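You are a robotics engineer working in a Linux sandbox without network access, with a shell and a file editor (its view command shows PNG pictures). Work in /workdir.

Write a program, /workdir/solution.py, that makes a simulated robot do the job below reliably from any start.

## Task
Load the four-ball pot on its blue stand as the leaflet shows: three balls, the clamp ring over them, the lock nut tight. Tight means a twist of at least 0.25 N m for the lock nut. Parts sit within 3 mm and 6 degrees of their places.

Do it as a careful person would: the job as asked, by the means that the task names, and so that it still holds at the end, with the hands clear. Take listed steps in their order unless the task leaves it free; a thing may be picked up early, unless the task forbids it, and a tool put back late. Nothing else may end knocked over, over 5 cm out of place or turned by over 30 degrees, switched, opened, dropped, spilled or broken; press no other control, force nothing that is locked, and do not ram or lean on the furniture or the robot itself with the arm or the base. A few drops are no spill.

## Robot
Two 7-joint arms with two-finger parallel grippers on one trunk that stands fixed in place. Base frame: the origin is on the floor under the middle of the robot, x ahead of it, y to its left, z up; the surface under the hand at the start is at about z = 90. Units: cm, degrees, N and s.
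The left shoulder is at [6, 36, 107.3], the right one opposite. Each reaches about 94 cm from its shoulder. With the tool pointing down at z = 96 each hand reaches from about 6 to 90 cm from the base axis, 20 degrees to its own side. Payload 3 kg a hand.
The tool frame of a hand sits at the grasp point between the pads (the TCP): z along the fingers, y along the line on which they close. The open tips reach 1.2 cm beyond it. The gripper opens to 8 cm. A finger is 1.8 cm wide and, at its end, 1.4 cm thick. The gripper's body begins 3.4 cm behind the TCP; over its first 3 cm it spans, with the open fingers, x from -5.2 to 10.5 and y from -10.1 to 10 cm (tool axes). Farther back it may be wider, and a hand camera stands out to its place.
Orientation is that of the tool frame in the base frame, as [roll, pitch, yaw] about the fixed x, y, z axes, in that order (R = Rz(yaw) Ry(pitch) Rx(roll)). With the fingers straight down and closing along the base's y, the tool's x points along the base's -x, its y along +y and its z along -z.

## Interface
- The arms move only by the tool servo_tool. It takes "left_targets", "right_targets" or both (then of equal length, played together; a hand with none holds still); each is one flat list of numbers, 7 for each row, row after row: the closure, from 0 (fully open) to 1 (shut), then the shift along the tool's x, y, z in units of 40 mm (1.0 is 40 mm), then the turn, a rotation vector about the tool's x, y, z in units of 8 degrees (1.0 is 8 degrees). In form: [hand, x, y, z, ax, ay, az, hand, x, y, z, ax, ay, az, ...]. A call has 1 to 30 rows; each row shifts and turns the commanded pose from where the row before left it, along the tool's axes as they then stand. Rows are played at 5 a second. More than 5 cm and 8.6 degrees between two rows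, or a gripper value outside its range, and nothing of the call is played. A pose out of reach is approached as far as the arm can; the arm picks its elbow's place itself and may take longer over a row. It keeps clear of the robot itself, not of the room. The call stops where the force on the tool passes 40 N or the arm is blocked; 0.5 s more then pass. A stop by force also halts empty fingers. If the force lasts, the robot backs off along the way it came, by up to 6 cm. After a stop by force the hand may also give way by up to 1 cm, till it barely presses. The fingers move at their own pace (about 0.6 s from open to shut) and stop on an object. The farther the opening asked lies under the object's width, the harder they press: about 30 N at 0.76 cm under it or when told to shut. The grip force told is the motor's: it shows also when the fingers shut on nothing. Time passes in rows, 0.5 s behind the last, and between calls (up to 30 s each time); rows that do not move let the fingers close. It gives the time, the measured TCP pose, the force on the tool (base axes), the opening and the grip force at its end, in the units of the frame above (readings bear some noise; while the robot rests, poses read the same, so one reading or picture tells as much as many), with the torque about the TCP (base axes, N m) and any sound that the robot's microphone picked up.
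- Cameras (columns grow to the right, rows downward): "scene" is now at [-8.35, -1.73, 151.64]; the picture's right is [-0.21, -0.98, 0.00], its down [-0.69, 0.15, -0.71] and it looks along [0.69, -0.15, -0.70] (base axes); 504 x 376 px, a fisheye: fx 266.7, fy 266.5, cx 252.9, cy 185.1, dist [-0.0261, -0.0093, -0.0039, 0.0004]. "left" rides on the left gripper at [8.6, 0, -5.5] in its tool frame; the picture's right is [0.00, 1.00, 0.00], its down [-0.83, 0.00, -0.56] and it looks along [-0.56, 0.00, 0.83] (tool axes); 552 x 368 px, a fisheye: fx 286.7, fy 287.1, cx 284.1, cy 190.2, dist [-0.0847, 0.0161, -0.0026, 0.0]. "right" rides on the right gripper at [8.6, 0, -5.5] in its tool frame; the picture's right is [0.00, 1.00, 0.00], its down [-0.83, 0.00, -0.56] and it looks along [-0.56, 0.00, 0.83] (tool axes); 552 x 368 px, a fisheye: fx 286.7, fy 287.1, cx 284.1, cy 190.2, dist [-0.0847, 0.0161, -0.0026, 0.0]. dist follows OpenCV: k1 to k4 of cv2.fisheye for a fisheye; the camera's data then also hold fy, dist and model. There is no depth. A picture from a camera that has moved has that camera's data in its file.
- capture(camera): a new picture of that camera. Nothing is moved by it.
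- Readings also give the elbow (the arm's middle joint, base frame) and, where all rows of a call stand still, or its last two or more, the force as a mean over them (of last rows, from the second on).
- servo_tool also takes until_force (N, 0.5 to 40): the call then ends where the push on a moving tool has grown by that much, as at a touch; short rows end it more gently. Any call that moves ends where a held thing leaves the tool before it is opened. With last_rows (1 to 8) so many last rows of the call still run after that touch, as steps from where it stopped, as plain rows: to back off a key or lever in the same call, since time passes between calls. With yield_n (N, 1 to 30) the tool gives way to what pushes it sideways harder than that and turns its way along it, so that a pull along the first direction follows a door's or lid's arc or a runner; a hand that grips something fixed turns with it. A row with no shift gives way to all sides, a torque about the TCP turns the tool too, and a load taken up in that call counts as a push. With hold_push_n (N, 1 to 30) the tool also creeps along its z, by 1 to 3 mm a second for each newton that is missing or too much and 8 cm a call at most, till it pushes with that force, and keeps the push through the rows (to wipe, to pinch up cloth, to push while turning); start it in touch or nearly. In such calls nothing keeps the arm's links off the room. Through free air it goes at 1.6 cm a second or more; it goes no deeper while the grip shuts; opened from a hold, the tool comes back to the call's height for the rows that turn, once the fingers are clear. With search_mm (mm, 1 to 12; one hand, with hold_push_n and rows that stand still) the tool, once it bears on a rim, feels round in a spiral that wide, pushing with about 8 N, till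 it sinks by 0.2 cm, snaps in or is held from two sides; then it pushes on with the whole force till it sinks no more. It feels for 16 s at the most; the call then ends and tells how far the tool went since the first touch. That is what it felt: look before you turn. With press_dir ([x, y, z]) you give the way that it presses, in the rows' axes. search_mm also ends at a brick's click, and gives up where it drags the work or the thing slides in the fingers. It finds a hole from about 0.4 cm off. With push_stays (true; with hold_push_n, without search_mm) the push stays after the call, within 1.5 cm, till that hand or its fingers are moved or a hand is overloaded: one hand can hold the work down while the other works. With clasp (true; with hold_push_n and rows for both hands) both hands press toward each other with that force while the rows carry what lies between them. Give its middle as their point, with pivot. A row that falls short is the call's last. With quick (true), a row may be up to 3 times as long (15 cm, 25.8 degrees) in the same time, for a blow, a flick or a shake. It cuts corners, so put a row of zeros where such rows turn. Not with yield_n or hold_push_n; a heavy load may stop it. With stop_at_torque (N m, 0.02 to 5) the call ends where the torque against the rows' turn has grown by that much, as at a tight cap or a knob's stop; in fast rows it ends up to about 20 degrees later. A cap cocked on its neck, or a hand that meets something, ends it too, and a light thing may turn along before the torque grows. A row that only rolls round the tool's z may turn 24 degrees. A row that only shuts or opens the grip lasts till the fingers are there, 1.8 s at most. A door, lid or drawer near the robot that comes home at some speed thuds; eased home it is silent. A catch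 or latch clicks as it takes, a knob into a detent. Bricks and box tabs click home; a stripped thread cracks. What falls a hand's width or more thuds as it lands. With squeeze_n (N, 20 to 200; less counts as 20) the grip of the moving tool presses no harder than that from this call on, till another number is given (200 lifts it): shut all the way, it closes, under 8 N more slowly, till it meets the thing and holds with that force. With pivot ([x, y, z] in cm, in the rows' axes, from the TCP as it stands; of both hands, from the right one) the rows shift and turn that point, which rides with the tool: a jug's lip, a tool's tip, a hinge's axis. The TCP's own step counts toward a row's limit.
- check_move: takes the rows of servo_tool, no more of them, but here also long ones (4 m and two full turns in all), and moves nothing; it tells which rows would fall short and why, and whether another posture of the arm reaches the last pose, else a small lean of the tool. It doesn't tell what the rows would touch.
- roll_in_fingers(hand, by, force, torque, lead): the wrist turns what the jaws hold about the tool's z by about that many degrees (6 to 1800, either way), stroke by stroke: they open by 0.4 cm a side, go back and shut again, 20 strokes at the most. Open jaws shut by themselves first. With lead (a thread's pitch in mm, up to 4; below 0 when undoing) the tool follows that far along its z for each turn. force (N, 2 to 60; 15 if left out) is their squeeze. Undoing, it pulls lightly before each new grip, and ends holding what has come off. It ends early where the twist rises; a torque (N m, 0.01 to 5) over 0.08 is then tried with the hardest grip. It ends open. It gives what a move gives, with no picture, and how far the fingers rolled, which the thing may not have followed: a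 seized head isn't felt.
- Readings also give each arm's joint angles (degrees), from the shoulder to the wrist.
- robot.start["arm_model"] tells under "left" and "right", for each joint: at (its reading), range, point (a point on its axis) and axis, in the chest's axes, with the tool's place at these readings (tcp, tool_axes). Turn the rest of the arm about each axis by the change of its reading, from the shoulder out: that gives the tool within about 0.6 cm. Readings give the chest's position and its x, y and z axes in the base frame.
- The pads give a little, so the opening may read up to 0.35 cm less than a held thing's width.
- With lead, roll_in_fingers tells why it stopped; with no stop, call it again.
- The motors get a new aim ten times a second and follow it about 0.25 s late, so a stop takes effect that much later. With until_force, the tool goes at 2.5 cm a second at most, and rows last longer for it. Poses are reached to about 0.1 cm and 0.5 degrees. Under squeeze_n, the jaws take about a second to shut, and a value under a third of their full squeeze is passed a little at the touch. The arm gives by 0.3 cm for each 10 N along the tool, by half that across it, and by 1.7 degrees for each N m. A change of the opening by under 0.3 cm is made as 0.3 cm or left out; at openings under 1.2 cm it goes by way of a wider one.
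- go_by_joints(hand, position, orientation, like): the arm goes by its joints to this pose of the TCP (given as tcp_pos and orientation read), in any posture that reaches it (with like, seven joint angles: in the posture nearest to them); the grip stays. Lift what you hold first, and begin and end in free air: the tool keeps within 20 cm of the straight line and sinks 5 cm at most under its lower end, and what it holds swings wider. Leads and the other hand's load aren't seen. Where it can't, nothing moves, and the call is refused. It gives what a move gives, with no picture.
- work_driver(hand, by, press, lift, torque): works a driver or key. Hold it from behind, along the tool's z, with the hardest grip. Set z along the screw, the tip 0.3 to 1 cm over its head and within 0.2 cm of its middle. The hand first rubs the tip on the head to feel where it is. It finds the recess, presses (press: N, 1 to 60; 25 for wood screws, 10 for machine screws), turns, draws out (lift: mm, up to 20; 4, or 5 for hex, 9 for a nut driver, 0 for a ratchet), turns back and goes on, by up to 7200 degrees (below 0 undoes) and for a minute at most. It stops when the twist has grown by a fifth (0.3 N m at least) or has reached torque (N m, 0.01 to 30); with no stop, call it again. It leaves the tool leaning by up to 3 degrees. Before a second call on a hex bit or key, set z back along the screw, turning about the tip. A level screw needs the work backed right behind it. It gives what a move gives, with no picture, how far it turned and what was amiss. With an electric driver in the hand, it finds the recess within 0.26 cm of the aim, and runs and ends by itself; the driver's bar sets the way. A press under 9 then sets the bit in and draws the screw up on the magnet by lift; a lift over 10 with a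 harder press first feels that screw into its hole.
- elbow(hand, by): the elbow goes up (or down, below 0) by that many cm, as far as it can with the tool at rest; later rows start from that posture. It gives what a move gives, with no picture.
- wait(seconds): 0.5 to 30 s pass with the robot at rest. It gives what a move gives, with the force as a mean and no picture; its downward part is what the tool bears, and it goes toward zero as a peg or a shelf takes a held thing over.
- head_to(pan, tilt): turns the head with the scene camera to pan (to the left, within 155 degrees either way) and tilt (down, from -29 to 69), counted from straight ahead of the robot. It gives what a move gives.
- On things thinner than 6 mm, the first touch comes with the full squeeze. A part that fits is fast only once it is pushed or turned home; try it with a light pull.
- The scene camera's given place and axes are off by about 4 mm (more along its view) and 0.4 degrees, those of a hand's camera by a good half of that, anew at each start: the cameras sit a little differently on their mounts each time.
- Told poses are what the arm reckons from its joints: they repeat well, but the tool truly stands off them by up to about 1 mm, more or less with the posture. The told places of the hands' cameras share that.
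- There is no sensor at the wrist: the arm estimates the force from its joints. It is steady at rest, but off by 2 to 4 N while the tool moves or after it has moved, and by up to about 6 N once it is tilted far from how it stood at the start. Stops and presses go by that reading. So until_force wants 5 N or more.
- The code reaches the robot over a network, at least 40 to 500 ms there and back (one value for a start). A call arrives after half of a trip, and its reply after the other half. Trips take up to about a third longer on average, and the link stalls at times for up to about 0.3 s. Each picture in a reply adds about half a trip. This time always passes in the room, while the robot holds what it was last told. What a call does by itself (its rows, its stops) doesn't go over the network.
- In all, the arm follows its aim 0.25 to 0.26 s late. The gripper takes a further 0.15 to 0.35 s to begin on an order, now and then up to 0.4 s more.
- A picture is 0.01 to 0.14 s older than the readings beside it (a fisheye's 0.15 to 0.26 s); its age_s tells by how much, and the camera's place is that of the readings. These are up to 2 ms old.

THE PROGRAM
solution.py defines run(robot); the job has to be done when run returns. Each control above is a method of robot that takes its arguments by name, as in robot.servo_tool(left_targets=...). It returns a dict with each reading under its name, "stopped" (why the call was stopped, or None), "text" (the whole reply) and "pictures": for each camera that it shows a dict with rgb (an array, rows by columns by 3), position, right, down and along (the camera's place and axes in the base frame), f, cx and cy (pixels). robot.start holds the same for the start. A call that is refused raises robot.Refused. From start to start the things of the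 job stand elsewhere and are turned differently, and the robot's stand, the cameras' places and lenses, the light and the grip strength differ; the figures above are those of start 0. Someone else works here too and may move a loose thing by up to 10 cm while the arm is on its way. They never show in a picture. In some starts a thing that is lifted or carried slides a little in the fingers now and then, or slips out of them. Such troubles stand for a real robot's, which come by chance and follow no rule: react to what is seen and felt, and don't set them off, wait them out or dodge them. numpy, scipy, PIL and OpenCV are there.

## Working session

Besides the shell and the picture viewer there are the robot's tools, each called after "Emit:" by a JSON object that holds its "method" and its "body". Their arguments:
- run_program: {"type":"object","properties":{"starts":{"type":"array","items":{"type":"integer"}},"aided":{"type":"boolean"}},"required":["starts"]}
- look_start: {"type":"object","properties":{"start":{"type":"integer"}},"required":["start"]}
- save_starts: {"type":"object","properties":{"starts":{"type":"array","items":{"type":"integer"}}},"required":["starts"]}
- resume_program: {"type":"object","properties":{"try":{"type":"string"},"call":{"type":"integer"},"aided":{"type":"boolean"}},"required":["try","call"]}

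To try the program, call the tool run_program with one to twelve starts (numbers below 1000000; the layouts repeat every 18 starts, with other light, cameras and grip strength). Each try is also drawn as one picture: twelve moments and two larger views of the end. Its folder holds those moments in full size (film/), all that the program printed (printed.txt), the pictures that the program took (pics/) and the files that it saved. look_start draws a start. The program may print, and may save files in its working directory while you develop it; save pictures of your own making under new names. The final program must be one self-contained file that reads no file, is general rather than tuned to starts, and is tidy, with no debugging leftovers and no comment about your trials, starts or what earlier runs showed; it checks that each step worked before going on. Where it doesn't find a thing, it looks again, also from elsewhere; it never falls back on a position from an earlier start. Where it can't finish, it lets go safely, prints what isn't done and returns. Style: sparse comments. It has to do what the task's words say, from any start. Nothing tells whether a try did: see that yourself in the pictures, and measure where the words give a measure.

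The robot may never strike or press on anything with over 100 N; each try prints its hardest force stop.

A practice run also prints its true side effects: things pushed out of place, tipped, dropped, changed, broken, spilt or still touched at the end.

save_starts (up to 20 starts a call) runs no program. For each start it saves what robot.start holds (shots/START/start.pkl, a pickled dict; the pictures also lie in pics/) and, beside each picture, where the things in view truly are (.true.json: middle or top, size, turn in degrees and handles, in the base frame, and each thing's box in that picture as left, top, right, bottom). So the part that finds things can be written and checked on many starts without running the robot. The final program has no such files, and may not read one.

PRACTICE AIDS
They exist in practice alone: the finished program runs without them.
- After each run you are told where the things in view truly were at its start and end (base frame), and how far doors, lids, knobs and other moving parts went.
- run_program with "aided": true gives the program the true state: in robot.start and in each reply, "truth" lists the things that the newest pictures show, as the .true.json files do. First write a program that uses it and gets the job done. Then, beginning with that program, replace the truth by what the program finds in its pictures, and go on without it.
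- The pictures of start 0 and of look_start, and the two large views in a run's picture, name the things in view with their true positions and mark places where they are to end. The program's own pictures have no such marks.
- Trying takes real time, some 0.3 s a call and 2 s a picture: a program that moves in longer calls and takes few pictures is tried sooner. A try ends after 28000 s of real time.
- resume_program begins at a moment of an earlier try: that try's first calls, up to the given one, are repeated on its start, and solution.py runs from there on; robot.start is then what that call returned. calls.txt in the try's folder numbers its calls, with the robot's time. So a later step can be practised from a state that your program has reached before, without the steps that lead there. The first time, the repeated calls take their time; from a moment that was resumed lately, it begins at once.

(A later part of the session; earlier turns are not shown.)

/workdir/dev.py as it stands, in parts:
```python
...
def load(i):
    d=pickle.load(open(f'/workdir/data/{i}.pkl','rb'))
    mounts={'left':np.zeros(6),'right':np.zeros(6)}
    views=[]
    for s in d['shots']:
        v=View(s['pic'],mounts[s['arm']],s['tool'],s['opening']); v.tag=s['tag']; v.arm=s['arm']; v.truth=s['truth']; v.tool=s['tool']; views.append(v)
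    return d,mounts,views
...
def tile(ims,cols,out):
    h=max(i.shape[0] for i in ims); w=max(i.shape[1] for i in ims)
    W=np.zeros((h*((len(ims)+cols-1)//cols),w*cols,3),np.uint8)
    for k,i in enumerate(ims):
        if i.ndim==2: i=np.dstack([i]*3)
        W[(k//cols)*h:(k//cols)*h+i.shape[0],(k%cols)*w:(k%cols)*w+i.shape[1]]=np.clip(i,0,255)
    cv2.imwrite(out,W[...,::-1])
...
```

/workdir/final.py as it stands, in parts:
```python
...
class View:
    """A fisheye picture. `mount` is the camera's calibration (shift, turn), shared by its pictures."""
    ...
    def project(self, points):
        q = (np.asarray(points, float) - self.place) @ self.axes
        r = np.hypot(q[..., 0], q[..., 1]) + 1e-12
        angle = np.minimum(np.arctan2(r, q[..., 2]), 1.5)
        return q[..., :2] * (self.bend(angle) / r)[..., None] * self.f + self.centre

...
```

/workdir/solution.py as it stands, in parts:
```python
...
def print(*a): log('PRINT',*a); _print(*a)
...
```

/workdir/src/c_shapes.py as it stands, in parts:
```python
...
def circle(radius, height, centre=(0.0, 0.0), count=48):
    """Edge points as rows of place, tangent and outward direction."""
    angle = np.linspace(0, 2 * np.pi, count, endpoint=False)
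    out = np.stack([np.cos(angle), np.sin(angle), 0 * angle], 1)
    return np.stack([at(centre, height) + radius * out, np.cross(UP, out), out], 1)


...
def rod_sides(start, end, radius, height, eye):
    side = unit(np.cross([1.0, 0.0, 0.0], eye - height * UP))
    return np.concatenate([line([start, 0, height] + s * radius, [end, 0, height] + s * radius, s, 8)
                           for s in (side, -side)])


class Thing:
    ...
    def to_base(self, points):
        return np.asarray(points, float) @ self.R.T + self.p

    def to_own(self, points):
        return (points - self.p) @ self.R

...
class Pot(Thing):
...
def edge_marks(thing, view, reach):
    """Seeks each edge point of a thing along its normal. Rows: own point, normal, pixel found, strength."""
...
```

```bash
cd /workdir; cat src/d_arm.py src/e_plan.py
```

```text
# ---------------------------------------------------------------- arms

class Pose:
    """A tool pose. At yaw 0 the camera is on the robot's side; `lean` tips the tool about level axes."""

    def __init__(self, p, yaw, lean=(0.0, 0.0)):
        self.p, self.yaw, self.lean = np.array(p, float), float(yaw), np.array(lean, float)
        self.R = rot([*self.lean, 0.0]) @ spin(self.yaw) @ FLIP

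    def moved(self, shift):
        return Pose(self.p + shift, self.yaw, self.lean)

    def at_height(self, z):
        return Pose(at(self.p, z), self.yaw, self.lean)

    def toward(self, other, part):
        return Pose(self.p + (other.p - self.p) * part, self.yaw + (other.yaw - self.yaw) * part,
                    self.lean + (other.lean - self.lean) * part)


def lean_toward(direction, angle):
    """The lean that points the fingers `angle` degrees toward a level direction."""
    return heading(direction - 90.0) * angle


def pose_of(p, R, near_yaw):
    axis = np.cross(-UP, R[:, 2])
    lean = unit(axis) * np.degrees(np.arctan2(np.linalg.norm(axis), -R[2, 2]))
    yaw = bearing(-(rot(-lean) @ R)[:, 0])
    return Pose(p, near_yaw + wrap(yaw - near_yaw), lean[:2])


def angle_between(a, b):
    return abs(a.yaw - b.yaw) + np.linalg.norm(a.lean - b.lean)


def between(start, goal, step, turn=7.0):
    count = int(np.ceil(max(np.linalg.norm(goal.p - start.p) / step, angle_between(start, goal) / turn, 1)))
    return [start.toward(goal, i / count) for i in range(1, count + 1)]


def viewpoint(target, distance, yaw, slope):
    """The pose whose camera looks at a point, `slope` degrees off the vertical."""
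    pose = Pose(target, yaw, lean_toward(yaw, slope - 34.0))
    return pose.moved(-pose.R @ (CAMERA + SIGHT * distance))


def tip_points(opening):
    pad = box((-0.9, 0.0, TIP), (0.9, 1.4, TIP), (5, 5, 1)) + [0.0, opening / 2, 0.0]
    pad = np.concatenate([pad, pad[::2] - [0.0, 0.0, 0.9]])
    return np.concatenate([pad, pad * [1, -1, 1]])


def body_points(opening):
    """The outline of the hand behind its pads: fingers, palm, the box on its back, camera and wrist."""
    fingers = np.concatenate([box((-1.1, 0.3, -0.6), (1.1, 1.6, -0.6), (3, 3, 1)),
                              box((-1.1, 1.2, -2.0), (1.1, 2.7, -2.0), (3, 3, 1))]) + [0.0, opening / 2, 0.0]
    camera = [box((x, -2.2, z), (x, 2.2, z), (1, 4, 1)) for x, z in ((7.4, -6.3), (8.6, -5.5), (9.8, -4.8), (11.3, -7.0))]
    return np.concatenate([fingers, fingers * [1, -1, 1], *camera,
                           box((-2.3, -10.2, -3.4), (2.3, 10.2, -3.4), (4, 15, 1)),
                           box((-5.4, -2.0, -4.5), (-3.4, 2.0, -4.5), (2, 4, 1)),
                           box((-3.4, -10.6, -9.0), (3.4, 10.6, -9.0), (2, 7, 1)),
                           box((-5.0, -9.5, -13.0), (5.0, 9.5, -21.0), (2, 3, 2))])


class Grip:
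    """How a thing lies in the hand. A ball has no tilt that matters."""

    def __init__(self, thing, pose):
        self.thing = thing
        self.lift = BALL * UP * isinstance(thing, Ball)
        self.offset = (thing.p + self.lift - pose.p) @ pose.R
        self.turn = pose.R.T @ thing.R

    def follow(self, pose):
        """Puts the thing where it is while the tool has this pose."""
        self.thing.state[:3] = pose.p + pose.R @ self.offset - self.lift
        if not self.lift.any():
            held = pose_of(pose.p, pose.R @ self.turn @ FLIP, self.thing.yaw)
            self.thing.state[3:] = held.yaw, *held.lean
        return self.thing

    def pose_for(self, foot, yaw):
        """The tool's pose at this yaw that stands the thing upright on a spot."""
        upright = pose_of(foot, self.turn.T, 0.0)
        lean = (0.0, 0.0) if self.lift.any() else (spin(yaw - upright.yaw) @ at(upright.lean, 0.0))[:2]
        pose = Pose(foot + self.lift, yaw, lean)
        return pose.moved(-pose.R @ self.offset)

    def yaws_for(self, thing_yaw):
        return wrap(pose_of((0, 0, 0), self.turn.T, 0.0).yaw + thing_yaw) + np.array([-360.0, 0.0, 360.0])

    def points(self):
        if self.lift.any():
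            return self.offset + [[0.0, 0.0, BALL]]
        return self.offset + self.thing.underside() @ self.turn.T


class Arm:
    def __init__(self, robot, name):
        self.robot, self.name = robot, name
        self.side = 1 if name == 'left' else -1
        self.shoulder = np.array(robot.start['chest position']) + robot.start['arm_model'][name]['point'][0]
        self.home = Pose([38.0, 44.0 * self.side, 118.0], 0.0)
        self.mount = np.zeros(6)
        self.pose = Pose([0, 0, 0], 0.0)
        self.closure, self.grip = 0.0, None
        self.read(robot.start)

    def read(self, reply, near_yaw=None):
        R = Rotation.from_euler('xyz', reply[self.name + '_orientation'], degrees=True).as_matrix()
        self.pose = pose_of(reply[self.name + '_tcp_pos'], R, self.pose.yaw if near_yaw is None else near_yaw)
        self.opening = reply[self.name + '_opening']
        if self.grip:
            self.grip.follow(self.pose)
        return reply

    def capture(self):
        picture = self.robot.capture(camera=self.name)['pictures'][self.name]
        return View(picture, self.mount, (self.pose.p, self.pose.R), self.opening)

    def strain(self, pose):
        """How near a pose lies to the limits of the arm's reach and wrist; over 1 is beyond them."""
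        flange = pose.p - 21.0 * pose.R[:, 2] - self.shoulder
        outward = unit(flange - pose.R[:, 2] * (flange @ pose.R[:, 2]))
        length = np.linalg.norm(flange - 8.8 * outward)
        twist = self.side * (pose.yaw - bearing(flange))
        return max((length - 62.0) / 8.3, (38.0 - length) / 8.0, (abs(twist + 42.0) - 90.0) / 57.0)

    def play(self, rows, **options):
        flat = [float(v) for row in rows for v in row]
        return self.robot.servo_tool(**{self.name + '_targets': flat}, **options)

    def follow(self, path, **options):
        """Passes through poses, one a row; returns why the robot stopped short, if it did."""
        for first in range(0, len(path), 30):
            part = [self.pose] + path[first:first + 30]
            if np.linalg.norm(part[1].p - part[0].p) > 4.9 or angle_between(*part[:2]) > 8.5:
                return 'the arm fell short'
            rows = [[self.closure, *(a.R.T @ (b.p - a.p) / 4.0),
                     *(Rotation.from_matrix(a.R.T @ b.R).as_rotvec(degrees=True) / 8.0)] for a, b in zip(part, part[1:])]
            stopped = self.read(self.play(rows, **options), (part[0].yaw + part[-1].yaw) / 2)['stopped']
            if stopped:
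                return stopped
        return None

    def move(self, goal, step=3.0, **options):
        return self.follow(between(self.pose, goal, step), **options)

    def open_to(self, width, **options):
        self.closure = float(np.clip(1 - width / 8.0, 0, 1))
        self.read(self.play([[self.closure, 0, 0, 0, 0, 0, 0]] * 2, **options))
# ---------------------------------------------------------------- planning

def clearance(points, obstacles, floor=0.0):
    """The least gap of each group of points (last axis but one) from the obstacles."""
    gaps = [np.full(points.shape[:-2], 9.0)] + [thing.gap(points, floor).min(-1) for thing in obstacles]
    return np.min(gaps, 0)


def spread(poses, points):
    return np.array([pose.p + points @ pose.R.T for pose in poses])


def strain_cost(arm, pose):
    strain = max(arm.strain(pose), arm.strain(pose.moved(HOVER * UP)))
    return np.inf if strain > 0.95 else 6.0 * max(strain - 0.3, 0.0) ** 2


def room_cost(poses, openings, obstacles, floor):
    """What it costs that the hand has little room at each pose; infinite where it has none."""
    tips = clearance(spread(poses, np.concatenate([tip_points(w) for w in openings])), obstacles, floor)
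    body = spread(poses, body_points(max(openings)))
    body = np.minimum(clearance(body, obstacles), body[..., 2].min(1) - TABLE)
    cost = 14.0 * np.maximum(0.55 - tips, 0) ** 1.5 + 2.0 * np.maximum(1.3 - body, 0) ** 2
    return np.where((tips < 0.02) | (body < 0.4), np.inf, cost)


def grasp_styles(thing):
    """(cost, opening, the thing's offset across the pads, the TCP's reach past the point to be held)."""
    if isinstance(thing, Ball):
        return [(a + b + c, opening, offset, depth - TIP) for (opening, a), (offset, b), (depth, c) in product(
            ((3.0, 0.0), (2.3, 0.7), (1.9, 1.6)), ((0.0, 0.0), (-0.4, 1.0), (0.4, 1.0)),
            ((0.5, 0.0), (0.35, 0.8), (0.2, 2.0), (0.0, 4.0)))]
    return [(a + b, thing.width + spare, 0.0, -up) for (spare, a), (up, b) in product(
        ((2.2, 0.0), (1.4, 0.5), (0.8, 1.5)), ((0.0, 0.0), (0.35, 0.8), (0.8, 3.0)))]


def grasps(arm, thing, obstacles, liked_yaw=None):
    """Yields (cost, pose, opening) for the ways in which an arm can take a thing, the best first."""
    ball = isinstance(thing, Ball)
    point = thing.p + UP * (BALL if ball else thing.hold)
    outward = bearing(thing.p - arm.shoulder)
    start = thing.yaw if isinstance(thing, Pot) else 0.0 if liked_yaw is None else liked_yaw
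    obstacles = [o for o in obstacles if not isinstance(o, Thing) or o.beside(thing.p) < 18]
    options = []
    for yaw, pitch in product(wrap(start) + np.arange(-420, 421, 15 if ball else 7.5), (0, 8, -8, 16, -16, 24, -24, 32)):
        pose = Pose(point, yaw, lean_toward(yaw, pitch))
        cost = strain_cost(arm, pose.moved(0.5 * UP)) + abs(pitch) * (0.08 if ball else 0.4)
        cost += abs(yaw - outward) / 200 if liked_yaw is None else min(abs(yaw - liked_yaw) / 30, 1.0)
        if isinstance(thing, Pot):
            handle = abs(wrap(thing.yaw - yaw))
            cost += np.inf if 46 < handle < 134 else 2.0 * (handle < 90) + (90 - abs(handle - 90)) / 60
        if np.isfinite(cost):
            eye = pose.p + pose.R @ CAMERA + HOVER * UP
            cost += 3.0 * (clearance(np.linspace(point, eye, 40)[1:20], obstacles) < 0.15)
            options += [(cost + extra, pose, *style) for extra, *style in grasp_styles(thing)]
    options.sort(key=lambda option: option[0])
    ready = []
    for first in range(0, len(options), 200):
        batch = options[first:first + 200]
        while ready and ready[0][0] <= batch[0][0]:
            yield ready.pop(0)
        for opening in {option[2] for option in batch}:
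            costs, poses = zip(*((cost, pose.moved(pose.R @ [-offset, 0.0, reach]))
                                 for cost, pose, width, offset, reach in batch if width == opening))
            costs = costs + room_cost(poses, (opening, thing.width), obstacles, thing.p[2])
            tips = spread(poses, tip_points(opening))
            free = (tips[..., 2].min(1) > thing.p[2] + 0.1) & (thing.gap(tips).min(1) > 0.2) & np.isfinite(costs)
            ready += [(costs[i], poses[i], opening) for i in np.flatnonzero(free)]
        ready.sort(key=lambda option: option[0])
    yield from ready


def placing(arm, grip, foot, thing_yaw, obstacles, liked_yaw):
    """(cost, pose) of the best way to stand a held thing on a spot and let go of it."""
    yaws = liked_yaw + np.arange(-240, 241, 15) if thing_yaw is None else grip.yaws_for(thing_yaw)
    poses = [grip.pose_for(foot, yaw) for yaw in yaws]
    outward = bearing(foot - arm.shoulder)
    costs = np.array([strain_cost(arm, pose) + abs(pose.yaw - liked_yaw) / 200 + abs(pose.yaw - outward) / 300
                      for pose in poses])
    costs += room_cost(poses, (grip.thing.width + RELEASE,), obstacles, poses[0].p[2] - TIP - 0.2)
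    return costs.min(), poses[np.argmin(costs)]


def route(start, goal, points, obstacles, floor, margin, step):
    """Poses from start to goal that keep the points clear of everything, and no higher than needed."""
    way = [start] + between(start, goal.at_height(start.p[2]), step)
    cloud = spread([pose.at_height(0.0) for pose in way], points)
    heights = np.maximum(floor - cloud[..., 2].min(1), min(start.p[2], goal.p[2]))
    for _ in range(100):
        low = clearance(cloud + heights[:, None, None] * UP, obstacles) < margin
        if not low.any():
            break
        heights[low] += 0.3
    heights = ndimage.maximum_filter1d(heights, 3)
    heights[[0, -1]] = np.maximum(heights[[0, -1]], (start.p[2], goal.p[2]))
    index = np.arange(len(way))
    heights = np.max(heights[:, None] - 0.6 * step * abs(index[:, None] - index), 0)
    way = [pose.at_height(z) for pose, z in zip(way, heights)]
    path = between(start, way[0], step) + way[1:] + between(way[-1], goal, step)
    return [b for a, b in zip([start] + path, path) if np.linalg.norm(a.p - b.p) + angle_between(a, b) > 1e-6] or [goal]
```

```bash
cd /workdir; cat src/f_job.py src/hooks.txt dev.py
```

```text
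# ---------------------------------------------------------------- the job

class Job:
    def __init__(self, robot):
        self.robot = robot
        self.arms = [Arm(robot, 'left'), Arm(robot, 'right')]
        self.things, self.fitted = {}, set()
        self.balls, self.not_balls, self.loaded = [], [], []
        self.clutter = None

    def obstacles(self, but=None):
        return [o for o in (*self.things.values(), *self.balls, self.clutter) if o is not None and o is not but]

    # -- moving

    def travel(self, arm, goal):
        for other in self.arms:
            if other is not arm and apart(other.pose.p, other.home.p) > 1:
                self.go(other, other.home)
        self.go(arm, goal)

    def go(self, arm, goal):
        """Moves above the height of all loose parts, since they may have been shifted."""
        points = np.concatenate([tip_points(arm.opening), body_points(arm.opening)])
        if arm.grip:
            load = arm.grip.thing
            floor = TABLE + (2.8 if isinstance(load, Pot) or Pot in self.fitted else 4.3)
            path = route(arm.pose, goal, np.concatenate([points, arm.grip.points()]), self.obstacles(load), floor, 0.6, 1.2)
        else:
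            path = route(arm.pose, goal, points, self.obstacles(), TABLE + 4.3, 1.0, 3.0)
        self.check(arm, arm.follow(path))
        if np.linalg.norm(arm.pose.p - goal.p) > 0.6:
            raise Mishap(f'the {arm.name} hand fell short of its goal')

    def check(self, arm, stopped=None):
        if arm.grip and abs(arm.opening - arm.grip.thing.width + 0.1) > 0.35:
            thing, arm.grip = arm.grip.thing, None
            raise Mishap(f'the {thing.name} is not in the hand')
        if stopped:
            raise Mishap(f'the {arm.name} arm stopped: {stopped}')

    def descend(self, arm, pose, force=6.0):
        """Lowers the hand to a pose or till it touches; returns the height that is left."""
        arm.move(pose, 0.3, until_force=force)
        self.check(arm)
        return arm.pose.p[2] - pose.p[2]

    def within_reach(self, arm, pose):
        back = -at(unit((pose.p - arm.shoulder)[:2]), 0.0)
        for _ in range(30):
            if arm.strain(pose) < 0.9 and clearance(spread([pose], body_points(8.0)), self.obstacles())[0] > 1.5:
                break
            pose = pose.moved(0.5 * back)
        return pose

    # -- looking

    def look_from(self, arm, pose):
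        self.travel(arm, pose)
        return arm.capture()

    def look_over(self, arm, point):
        """Three pictures between which only the wrist rolls."""
        arm.open_to(8.0)
        outward = bearing(point - arm.shoulder) - 20 * arm.side
        poses = [Pose(point, outward + turn * arm.side) for turn in (65, 0, -65)]
        place = max((self.within_reach(arm, pose).p for pose in poses), key=lambda p: apart(p, point))
        return [self.look_from(arm, Pose(place, pose.yaw)) for pose in poses]

    def survey(self, thorough=False):
        stops = [(42, 28, 110, 0), (62, 28, 110, 0), (62, 6, 110, 0), (42, 6, 110, 0)]
        if thorough:
            stops += [(48, 12, 103, -80), (66, 12, 103, -80), (72, 20, 103, 0), (66, 42, 105, 40), (44, 44, 105, 40)]
        views = []
        for arm in self.arms:
            arm.open_to(8.0)
            views += [self.look_from(arm, self.within_reach(arm, Pose((x, y * arm.side, z), yaw * arm.side)))
                      for x, y, z, yaw in stops]
        if Stand not in self.things:
            views += self.calibrate(views)
        for kind in (Nut, Rest, Ring, Pot):
            if kind not in self.fitted:
                self.things.pop(kind, None)
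        for kind in (Nut, Rest, Ring, Pot):
            if kind not in self.fitted:
                self.find(kind, views)
        things = list(self.things.values())
        balls = [ball for ball in find_balls(views, BENCH, things, 12)
                 if min(apart(ball.p, arm.shoulder) for arm in self.arms) < 90
                 and all(apart(ball.p, p) > 1.0 for p in self.not_balls)]
        self.balls = balls[:3 - len(self.loaded)]
        self.clutter = Clutter(views, BENCH, things + self.balls)

    def find(self, kind, views, patch=BENCH):
        found = candidates(kind, views, patch, list(self.things.values()))
        if found and found[0].support > 0.33:
            self.things[kind] = found[0]

    def calibrate(self, views):
        """Finds the stand and the leaflet, and calibrates both hand cameras on the stand."""
        mounts = [arm.mount for arm in self.arms]
        found = candidates(Stand, views, BENCH)
        for stand in found:
            fit(stand, closest(views, stand.p, 6), (8, 4, 3, 2), mounts=mounts)
            if stand.support > 0.45:
                break
            for mount in mounts:
                mount[:] = 0.0
        else:
            raise Mishap("the stand isn't found")
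        self.find(Leaflet, views, Patch((stand.p[0] - 5, -60), (110, 60), 0.25))
        close = [view for arm in self.arms[::-1] for view in self.look_over(arm, at(stand.p, TABLE + 10.5))]
        self.things[Stand] = fit(stand, close + closest(views, stand.p, 6), (10, 6, 3, 2, 2), mounts=mounts)
        return close

    def confirm(self, thing, views):
        """Measures a loose thing from close by."""
        if isinstance(thing, Ball):
            near = find_balls(views, Patch(thing.p - 3.5, thing.p + 3.5, 0.08), list(self.things.values()), 3)
            near = [ball for ball in near if ball.likeness > 0.5 and apart(ball.p, thing.p) < 1.5]
            if not near:
                self.not_balls.append(thing.p.copy())
                raise Mishap('no ball lies where one was seen')
            thing.state[:] = min(near, key=lambda ball: apart(ball.p, thing.p)).state
        elif measure(thing, views).support < 0.36:
            raise Mishap(f'the {thing.name} is no longer where it was seen')

    def measure_grip(self, arm):
        """Sees how the held part lies in the hand."""
        thing = arm.grip.thing
        before = thing.state.copy()
        view = arm.capture()
        fit(thing, [view], (8, 4, 2, 2), (0, 1, 2, 4, 5) + (3,) * isinstance(thing, Pot))
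        self.grip_note(arm, before, view)
        thing.state[:] = before

    def grip_note(self, arm, before, view):
        pass

    def inspect(self, arm):
        """Looks at the pot on the stand and measures where it is for this arm."""
        views = self.look_over(arm, at(self.things[Stand].p, TABLE + 12.0))
        return views

    # -- handling

    def plan(self, thing, arms, foot=None, yaw=None, liked_yaw=None, extra=()):
        """(cost, arm, pose, opening) of the best grasp, with which the thing can also be put on `foot`."""
        obstacles, plans = self.obstacles(thing) + list(extra), [(np.inf, None, None, None)]
        for arm in arms:
            best = np.inf
            for cost, pose, opening in islice(grasps(arm, thing, obstacles, liked_yaw), 150):
                if cost > best - 0.5:
                    break
                if foot is not None:
                    cost += placing(arm, Grip(thing, pose), foot, yaw, obstacles, pose.yaw)[0]
                best = min(best, cost)
                plans.append((cost, arm, pose, opening))
        return min(plans, key=lambda plan: plan[0])

    def arm_for(self, thing, foot, yaw=None):
        """The arm that is to take a thing to its place. If neither can well do it, the thing is moved first."""
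        cost, arm, _, _ = self.plan(thing, self.arms, foot, yaw)
        if cost > 4.0 and cost > self.plan(thing, self.arms)[0] + 3.5:
            self.set_aside(thing)
            cost, arm, _, _ = self.plan(thing, self.arms, foot, yaw)
        if arm is None:
            raise Mishap(f"the {thing.name} can't be taken where it lies")
        return arm

    def take(self, thing, arms, foot=None, yaw=None):
        _, arm, pose, opening = self.plan(thing, arms, foot, yaw)
        for _ in range(4):
            if arm is None:
                raise Mishap(f"the {thing.name} can't be taken where it lies")
            arm.open_to(8.0)
            views = [self.look_from(arm, self.within_reach(arm, pose.moved(2 * HOVER * UP))),
                     self.look_from(arm, pose.moved(HOVER * UP))]
            self.confirm(thing, views)
            _, arm, pose, opening = self.plan(thing, [arm], foot, yaw, pose.yaw)
            if arm and angle_between(pose, arm.pose) < 35 and apart(pose.p, arm.pose.p) < 1.5:
                break
        else:
            raise Mishap(f'no grasp for the {thing.name} holds good')
        arm.open_to(opening)
        self.check(arm, arm.move(pose.moved(HOVER * UP)) or arm.move(pose.moved(2.4 * UP), 1.0))
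        if self.descend(arm, pose) > (0.45 if isinstance(thing, Ball) else 0.3):
            raise Mishap(f'a finger met something on the way to the {thing.name}')
        arm.open_to(0.0, squeeze_n=20 if isinstance(thing, Ball) else 200)
        thing.state[:3] -= arm.pose.R[:, 1] * ((thing.p - arm.pose.p) @ arm.pose.R[:, 1])
        arm.grip = Grip(thing, arm.pose)
        self.check(arm)
        if not isinstance(thing, Ball):
            self.measure_grip(arm)
        return arm

    def let_go(self, arm):
        arm.grip = None
        arm.open_to(arm.opening + RELEASE)
        self.check(arm, arm.move(arm.pose.moved(4.0 * UP), 1.0))

    def carry(self, arm, foot, yaw, above):
        """Brings the held thing over a spot; returns the pose that stands it there."""
        thing = arm.grip.thing
        cost, pose = placing(arm, arm.grip, foot, yaw, self.obstacles(thing), arm.pose.yaw)
        if not np.isfinite(cost):
            raise Mishap(f"the {thing.name} can't be put down as it is held")
        self.travel(arm, pose.moved(above * UP))
        if not isinstance(thing, Ball):
            self.measure_grip(arm)
        return pose

    def set_aside(self, thing):
        self.put_down(self.take(thing, self.arms))

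    def put_down(self, arm):
        """Stands the held thing on a free spot that both arms reach."""
        thing, stand = arm.grip.thing, self.things[Stand]
        obstacles = self.obstacles(thing)
        spots = box((max(stand.p[0] - 22, 44), -24, TABLE), (66, 24, TABLE), (10, 25, 1))
        room = clearance(spots[:, None], obstacles)
        costs = [0.04 * apart(spot, thing.p) + 0.7 * max(8.0 - free, 0.0) +
                 sum(min(strain_cost(a, Pose(spot + 2 * UP, 0.0)), 9.0) for a in self.arms) for spot, free in zip(spots, room)]
        for spot in spots[np.argsort(costs)]:
            cost, pose = placing(arm, arm.grip, spot, None, obstacles, arm.pose.yaw)
            if cost < 3.0 and clearance(spread([pose], arm.grip.points()), obstacles)[0] > 2.0:
                break
        else:
            raise Mishap(f'there is no free spot for the {thing.name}')
        pose = self.carry(arm, spot, None, 3.0)
        if self.descend(arm, pose.moved(-0.6 * UP), 5.0) > 1.0:
            raise Mishap(f'the {thing.name} met something as it was put down')
        self.let_go(arm)
        thing.state[[2, 4, 5]] = TABLE, 0.0, 0.0

    def insert(self, arm, foot, yaw, above):
        """Lowers the held part into its place and lets go of it."""
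        thing = arm.grip.thing
        for _ in range(3):
            pose = self.carry(arm, foot, yaw, above)
            self.check(arm, arm.move(pose.moved(above * UP)))
            left = self.descend(arm, pose.moved(-0.3 * UP)) - 0.3
            if left > 0.2:
                left = self.descend(arm, pose.moved(-0.3 * UP), 9.0) - 0.3
            if left > 0.2:
                arm.read(arm.play([[arm.closure, 0, 0, 0, 0, 0, 0]] * 3, hold_push_n=10, search_mm=4))
                self.check(arm)
                left = arm.pose.p[2] - pose.p[2]
            if left <= 0.2:
                self.let_go(arm)
                thing.state[:] = *foot, thing.yaw, 0.0, 0.0
                self.fitted.add(type(thing))
                return
            self.check(arm, arm.move(arm.pose.at_height(pose.p[2] + above), 1.0))
        raise Mishap(f"the {thing.name} doesn't go into its place")

    def part(self, kind):
        if kind not in self.things:
            raise Mishap(f"the {kind.name} isn't found")
        return self.things[kind]

    # -- the steps

    def clear_stand(self):
        """Moves those balls that the pot would cover or shut in."""
        stand = self.things[Stand]
        seated = Pot(stand.p + PLATE * UP, stand.yaw)
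        for ball in sorted(self.balls, key=lambda ball: self.plan(ball, self.arms)[0]):
            later = np.inf if seated.beside(ball.p) < 1.2 else self.plan(ball, self.arms, extra=[seated])[0]
            if later > 4.0 and later > self.plan(ball, self.arms)[0] + 1.5:
                self.set_aside(ball)

    def seat_pot(self):
        self.clear_stand()
        pot, stand = self.part(Pot), self.things[Stand]
        arm = self.arm_for(pot, stand.p + PLATE * UP, stand.yaw)
        seat = fit(Stand(stand.p, stand.yaw), self.inspect(arm))
        foot = seat.p + PLATE * UP
        self.insert(self.take(pot, [arm], foot, seat.yaw), foot, seat.yaw, 2.7)
        views = self.inspect(arm)
        measure(pot, views, 0.5, (0, 1, 2, 3))
        self.pot_note(pot, views)
        pot.state[2] = foot[2]

    def pot_note(self, pot, views):
        pass

    def load_balls(self):
        pot = self.things[Pot]
        while len(self.loaded) < 3:
            if not self.balls:
                raise Mishap("a ball isn't found")
            ball = min(self.balls, key=lambda ball: self.plan(ball, self.arms)[0])
            gap = -np.sum([p - pot.p[:2] for p in self.loaded] or [[1.0, 0.0]], 0)
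            foot = at(pot.p[:2] + 0.6 * unit(gap), pot.p[2] + RIM + 0.1)
            arm = self.take(ball, [self.arm_for(ball, foot)], foot)
            pose = self.carry(arm, foot, None, 1.2)
            self.descend(arm, pose.at_height(pot.p[2] + RIM + TIP + 0.2))
            self.let_go(arm)
            self.balls.remove(ball)
            views = self.inspect(arm)
            self.loaded = [p for p, _ in balls_in(pot, views)[:len(self.loaded) + 1]]

    def fit_ring(self):
        ring, pot = self.part(Ring), self.things[Pot]
        arm = self.arm_for(ring, pot.p + RING_HOME * UP)
        views = self.inspect(arm)
        foot = measure(pot, views, 0.4).p + RING_HOME * UP
        self.pot_note(pot, views)
        self.insert(self.take(ring, [arm], foot), foot, None, 1.9)

    def set_nut(self):
        nut, pot = self.part(Nut), self.things[Pot]
        arm = self.arm_for(nut, pot.p + RIM * UP)
        views = self.inspect(arm)
        foot = measure(pot, views, 0.4).p + RIM * UP
        self.pot_note(pot, views)
        self.insert(self.take(nut, [arm], foot), foot, None, 1.8)

    def tighten(self):
        nut, pot = self.things[Nut], self.things[Pot]
        arm = min(self.arms, key=lambda arm: arm.strain(Pose(nut.p, bearing(nut.p - arm.shoulder))))
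        views = self.inspect(arm)
        measure(nut, views, 0.5, (0, 1, 2))
        self.pot_note(nut, views)
        pose = Pose(at(nut.p, pot.p[2] + RIM + 1.7), bearing(nut.p - arm.shoulder) - 42 * arm.side)
        self.travel(arm, pose.moved(3.0 * UP))
        self.descend(arm, pose)
        for _ in range(3):
            reply = arm.read(self.robot.roll_in_fingers(hand=arm.name, by=720, force=15, torque=TWIST, lead=2.0))
            if reply['stopped']:
                break
        arm.open_to(8.0)
        arm.move(arm.pose.moved(4.0 * UP), 1.0)
        views = self.inspect(arm)
        measure(nut, views, 0.5, (0, 1, 2))
        self.pot_note(nut, views)

    def recover(self):
        for arm in self.arms:
            if arm.grip:
                self.put_down(arm)
            elif arm.pose.p[2] < TABLE + 8:
                arm.move(arm.pose.moved(4.0 * UP), 1.0)

    def work(self):
        fresh = False
        for step in (self.seat_pot, self.load_balls, self.fit_ring, self.set_nut, self.tighten):
            for attempt in range(5):
                try:
                    if not fresh:
                        self.recover()
                        self.survey(thorough=attempt > 1)
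                        fresh = True
                    step()
                    break
                except Mishap as mishap:
                    print(f'{step.__name__}: {mishap}')
                    fresh = False
            else:
                print('Not done:', step.__name__)
                break
        self.recover()
        self.travel(self.arms[0], self.arms[0].home)


def run(robot):
    Job(robot).work()


# ======== dev hooks
import pickle, time, traceback
_L=[]; _D=[]; _T={}; _S={'t':0,'n':0}
def log(*a): _L.append('[%d %.0fs] '%(_S['n'],_S['t'])+' '.join(str(np.round(x,2).tolist()) if isinstance(x,(np.ndarray,float,np.floating)) else str(x) for x in a))
_print=print
def print(*a): log('PRINT',*a); _print(*a)
class _R:
    def __init__(s,r): s.r=r; s.start=r.start
    def __getattr__(s,n):
        f=getattr(s.r,n)
        def g(**k):
            o=f(**k); _S['n']+=1; _S['t']=o.get('time_s',_S['t'])
            if n=='capture': _S['pic']=o['pictures'][k['camera']]; _S['truth']=o.get('truth')
            kk={a:b for a,b in k.items() if 'targets' not in a}
            if o.get('stopped') or n not in('servo_tool','capture') or 'search_mm' in k:
                h='left' if 'left_targets' in k or k.get('hand')=='left' else 'right'
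                log('  call',n,kk,'stopped:',o.get('stopped'),np.array(o[h+'_tcp_pos']),'F',o[h+'_wrist_force'],'M',o[h+'_moment'],'op',o[h+'_opening'],{a:b for a,b in o.items() if not a.startswith(('left','right','chest','head')) and a not in('text','pictures','truth','stopped','time_s')})
            elif o.get('sound') or 'sound' in o.get('text',''): log('  sound',[l for l in o['text'].split('\n') if 'sound' in l])
            return o
        return g
_cap=Arm.capture
def _capture(a):
    v=_cap(a); v.rec=dict(n=_S['n'],arm=a.name,pic=_S['pic'],tool=(a.pose.p,a.pose.R),opening=a.opening,truth=_S['truth'],mount=a.mount); return v
Arm.capture=_capture
def keep(tag,views,**k): _D.append(dict(tag=tag,views=[v.rec for v in views],**k))
def tr(views,name,p):
    N={'pot':'ball pot','ball':'test ball'}.get(name,name); ts=[t for v in views[-1:] for t in (v.rec['truth'] or []) if t['name']==N]
    if not ts: return ''
    def c(t): return np.array(t['centre'])-(at(4.85*heading(t['yaw']),0) if name=='pot' else 0)
    t=min(ts,key=lambda t:apart(c(t),p)); return 'TRUE %s yaw %s tilt %s z %s'%(c(t).round(2).tolist(),t['yaw'],t['tilt'],t['foot_top_z'])
def hook(cls,name,after=None,before=None):
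    f=getattr(cls,name)
    def g(s,*a,**k):
        if before: before(s,*a,**k)
        o=f(s,*a,**k)
        if after: after(s,o,*a,**k)
        return o
    setattr(cls,name,g)
def _state(j): return [(t.name,t.state[:4].round(1).tolist(),round(t.support,2),round(getattr(t,'likeness',0),2)) for t in [*j.things.values(),*j.balls]]
hook(Job,'survey',lambda j,o,**k:log('survey',k,_state(j),[a.mount.round(2).tolist() for a in j.arms]))
_conf=Job.confirm
def _confirm(j,t,views):
    b=t.state.copy()
    try: _conf(j,t,views)
    finally: log('confirm',t.name,b[:4],'->',t.state[:4],'sup',float(t.support),tr(views,t.name,t.p)); keep('confirm',views,kind=type(t).__name__,state=t.state.copy(),things=[(type(x).__name__,x.state.copy()) for x in j.things.values()])
Job.confirm=_confirm
hook(Job,'take',lambda j,a,t,*x:log('took',t.name,a.name,a.pose.p,'yaw',a.pose.yaw,'lean',a.pose.lean,'op',a.opening,'offset',a.grip.offset))
hook(Job,'descend',lambda j,o,a,p,*x:log('descend',p.p,'left',float(o),'xy err',(a.pose.p-p.p)[:2]))
hook(Job,'let_go',before=lambda j,a:log('let go',a.grip.thing.name,a.grip.thing.state,'yaw',a.pose.yaw))
def _gn(j,a,before,v):
    t=a.grip.thing; log('grip',t.name,'pred',before,'d(tool)',(t.p-before[:3])@a.pose.R,'dang',(t.state-before)[3:],'sup',t.support,tr([v],t.name,t.p)); keep('grip',[v],kind=type(t).__name__,state=before.copy())
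Job.grip_note=_gn
def _pn(j,t,views): log('seen',t.name,t.state,'sup',t.support,tr(views,t.name,t.p)); keep('inspect',views,kind=type(t).__name__,state=t.state.copy())
Job.pot_note=_pn
_bi=balls_in
def balls_in(pot,views):
    o=_bi(pot,views); log('balls in',[(np.round(p-pot.p[:2],2).tolist(),round(float(v),2)) for p,v in o]); keep('balls',views,state=pot.state.copy()); return o
_run=run
def run(robot):
    t0=time.process_time()
    try: _run(_R(robot))
    except Exception: log(traceback.format_exc()); _print(traceback.format_exc()[-600:])
    log('end cpu',time.process_time()-t0)
    open('log.txt','w').write('\n'.join(_L)+'\n'); pickle.dump(_D,open('rec.pkl','wb'))
import pickle, glob, os, sys, time
_src=''.join(open(f).read() for f in sorted(glob.glob('/workdir/src/[a-z]_*.py')))
open('/workdir/lib.py','w').write(_src)
sys.path.insert(0,'/workdir')
from lib import *
def load(i):
    d=pickle.load(open(f'/workdir/data/{i}.pkl','rb'))
    mounts={'left':np.zeros(6),'right':np.zeros(6)}
    views=[]
    for s in d['shots']:
        v=View(s['pic'],mounts[s['arm']],s['tool'],s['opening']); v.tag=s['tag']; v.arm=s['arm']; v.truth=s['truth']; v.tool=s['tool']; views.append(v)
    return d,mounts,views
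def truth(views,name):
    out=[]
    for v in views:
        for t in v.truth:
            if t['name']==name and not any(apart(t['centre'],o['centre'])<.3 for o in out): out.append(t)
    return out
def tile(ims,cols,out):
    h=max(i.shape[0] for i in ims); w=max(i.shape[1] for i in ims)
    W=np.zeros((h*((len(ims)+cols-1)//cols),w*cols,3),np.uint8)
    for k,i in enumerate(ims):
        if i.ndim==2: i=np.dstack([i]*3)
        W[(k//cols)*h:(k//cols)*h+i.shape[0],(k%cols)*w:(k%cols)*w+i.shape[1]]=np.clip(i,0,255)
    cv2.imwrite(out,W[...,::-1])
def loadcal(i):
    d,m,V=load(i); st,mm=pickle.load(open(f'/workdir/data/cal{i}.pkl','rb'))
    for k in m: m[k][:]=mm[k]
    return d,m,V,Stand(st[:3],st[3])
def overlay(v,things,centre,half=(100,80),sc=3,chan=None,found=True):
    c=v.project(np.array(centre,float)).round().astype(int); c=np.clip(c,-150,700)
    src=v.rgb if chan is None else np.dstack([np.clip(chan(v),0,255)]*3).astype(np.uint8)
    im=cv2.copyMakeBorder(src,600,600,600,600,0)[c[1]+600-half[1]:c[1]+600+half[1],c[0]+600-half[0]:c[0]+600+half[0]]
    im=cv2.resize(im,None,fx=sc,fy=sc,interpolation=cv2.INTER_CUBIC)
    def px(u): return tuple(int(a) for a in np.round((u-c+half+.5)*sc-.5))
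    for t in things:
        m=edge_marks(t,v,2)
        for r in m:
            cv2.circle(im,px(v.project(t.to_base(r[:3]))),1,(255,0,0),-1)
            if found and r[7]>.5: im[np.clip(px(r[5:7])[1],0,im.shape[0]-1),np.clip(px(r[5:7])[0],0,im.shape[1]-1)]=(0,255,0)
    return im
CLS={'ball pot':'Pot','clamp ring':'Ring','lock nut':'Nut','test ball':'Ball'}
def thing_of(t):
    c=np.array(t['centre'],float); c[2]=t['foot_top_z'][0]
    if t['name']=='test ball': c[2]=round((t['centre'][2]-.6)*5)/5
    if t['name']=='ball pot': c[:2]-=4.85*heading(t['yaw'])
    return globals()[CLS[t['name']]](c,t['yaw'] if t['name']=='ball pot' else 0)
def closeups(V,name):
    out=[]
    for v in V:
        if v.tag.endswith(name):
            ts=[t for t in v.truth if t['name']==name]
            if ts: out.append((v,thing_of(min(ts,key=lambda t:np.linalg.norm(v.project(thing_of(t).p)-v.centre)))))
    return out
def known_of(i): return [globals()[n](s[:3],s[3]) for n,s in pickle.load(open(f'/workdir/data/known{i}.pkl','rb'))]
```

```bash
cd /workdir; ls runs; ls runs/013_start0; ls runs/013_start0/film; ls runs/013_start0/pics | wc -l; ls src; cat runs/013_start0/printed.txt; ls v | head -100
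```

```text
002_start7
003_start0
004_start0
005_start0
006_start0
007_start0
008_start4
008_start6
009_start4
009_start6
010_start0
010_start1
010_start2
010_start3
010_start5
010_start7
010_start8
010_start9
011_start10
011_start11
011_start12
011_start13
011_start14
011_start15
011_start16
011_start17
012_start0
013_start0
calls.txt
film
film.png
log.txt
pics
printed.txt
rec.pkl
solution.py
00_0s.png
01_19s.png
02_46s.png
03_75s.png
04_94s.png
05_132s.png
06_169s.png
07_205s.png
08_240s.png
09_287s.png
10_356s.png
11_484s.png
126
a_head.py
b_view.py
c_shapes.py
collect_main.py
d_arm.py
e_plan.py
explore_base.py
f_job.py
hooks.txt
x_main.txt
a.png
b.png
c.png
l0.png
l1.png
l2.png
sc0.png
sc1.png
```

View /workdir/runs/013_start0/film.png

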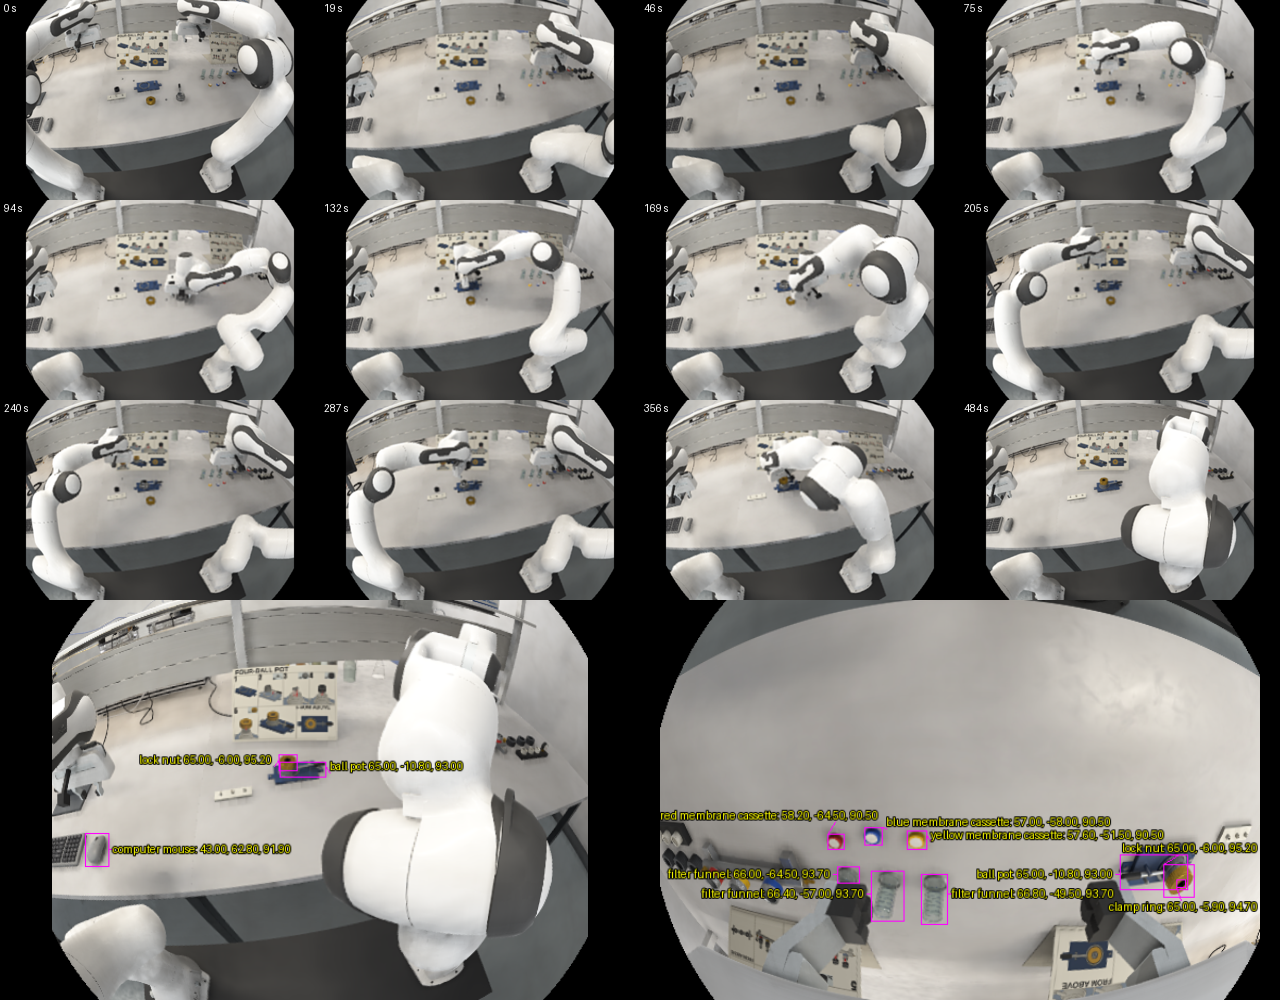

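```bash
cd /workdir; cat >> dev.py <<'EOF'
def recs(folder):
    R=pickle.load(open(f'/workdir/runs/{folder}/rec.pkl','rb'))
    for r in R:
        vs=[]
        for s in r['views']:
            v=View(s['pic'],s['mount'],s['tool'],s['opening']); v.truth=s['truth']; v.arm=s['arm']; v.n=s['n']; v.tool=s['tool']; v.opening=s['opening']; vs.append(v)
        r['V']=vs
        if 'state' in r: r['thing']=globals()[r.get('kind','Pot')](r['state'][:3],r['state'][3],r['state'][4:])
    return R
EOF
cat > t13.py <<'EOF'
from dev import *
R=recs('013_start0')
for i,r in enumerate(R): print(i,r['tag'],r.get('kind'),[v.n for v in r['V']])
ims=[]
for i in (0,1,2,3):
    r=R[i]
    for v in r['V']:
        t=r['thing']
        im=cv2.resize(v.rgb,None,fx=1.5,fy=1.5,interpolation=cv2.INTER_CUBIC)
        for m in edge_marks(t,v,2):
            u=v.project(t.to_base(m[:3])); cv2.circle(im,tuple(int(a) for a in np.round((u+.5)*1.5-.5)),1,(255,0,0),-1)
        ims.append(im)
tile(ims[:4],2,'v/a.png')
EOF
python3 t13.py
```

```text
0 confirm Pot [46, 48]
1 grip Pot [54]
2 grip Pot [56]
3 grip Pot [63]
4 inspect Pot [72, 74, 76]
5 confirm Ball [79, 81]
6 balls None [93, 95, 97]
7 confirm Ball [101, 103]
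8 balls None [115, 117, 119]
9 confirm Ball [122, 124]
10 balls None [136, 138, 140]
11 inspect Pot [143, 145, 147]
12 confirm Ring [150, 152]
13 grip Ring [158]
14 grip Ring [160]
15 inspect Pot [168, 170, 172]
16 confirm Nut [175, 177]
17 grip Nut [183]
18 grip Nut [185]
19 inspect Nut [192, 194, 196]
20 inspect Nut [205, 207, 209]
```

View /workdir/v/a.png

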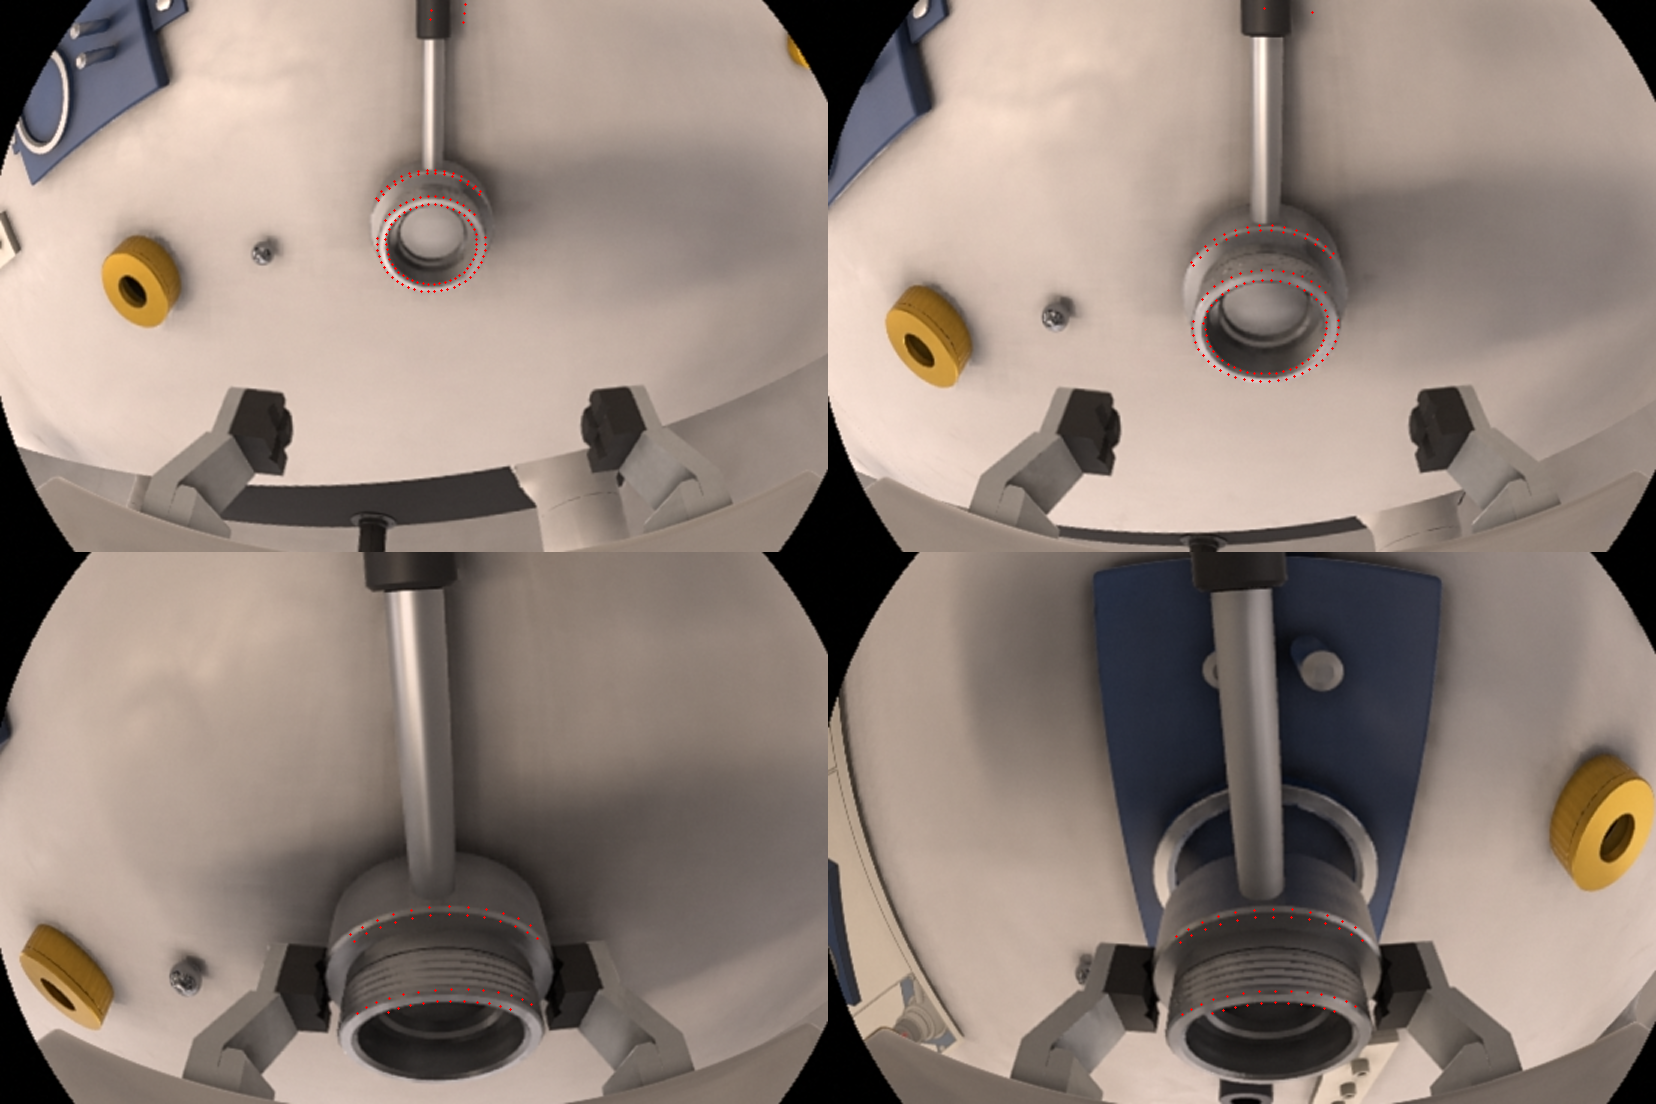

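```bash
cd /workdir; cat > t14.py <<'EOF'
from dev import *
R=recs('013_start0')
ims=[]
for i,st in ((1,[49.65,-26.40,90,-13.2]),):
    r=R[i]; v=r['V'][0]; t=Pot(st[:3],st[3])
    im=cv2.resize(v.rgb,None,fx=2.5,fy=2.5,interpolation=cv2.INTER_CUBIC)
    eye=t.to_own(v.place); print(eye)
    pts=[rod_sides(3.0,8.9,0.4,1.35,eye)[:,0],rod_sides(9.0,12,0.66,1.35,eye)[:,0],circle(1.9,3.6)[:,0],circle(2.24,3.6)[:,0],circle(2.8,2.05)[:,0],circle(2.8,0)[:,0]]
    a=np.linspace(0,6.28,24); pts.append(np.stack([9+0*a,0.66*np.cos(a),1.35+0.66*np.sin(a)],1))
    for p in np.concatenate(pts):
        u=v.project(t.to_base(p)); cv2.circle(im,tuple(int(a) for a in np.round((u+.5)*2.5-.5)),1,(255,0,0),-1)
    ims.append(im[:,350:1100])
for i in (13,17):
    r=R[i]; v=r['V'][0]; t=r['thing']
    im=cv2.resize(v.rgb,None,fx=2.5,fy=2.5,interpolation=cv2.INTER_CUBIC)
    v.valid[:]=True
    for m in edge_marks(t,v,2):
        u=v.project(t.to_base(m[:3])); cv2.circle(im,tuple(int(a) for a in np.round((u+.5)*2.5-.5)),1,(255,0,0),-1)
    ims.append(im[:,400:1000])
tile(ims,3,'v/a.png')
EOF
python3 t14.py
```

```text
[ 8.44116989 -0.05396354  7.97450553]
```

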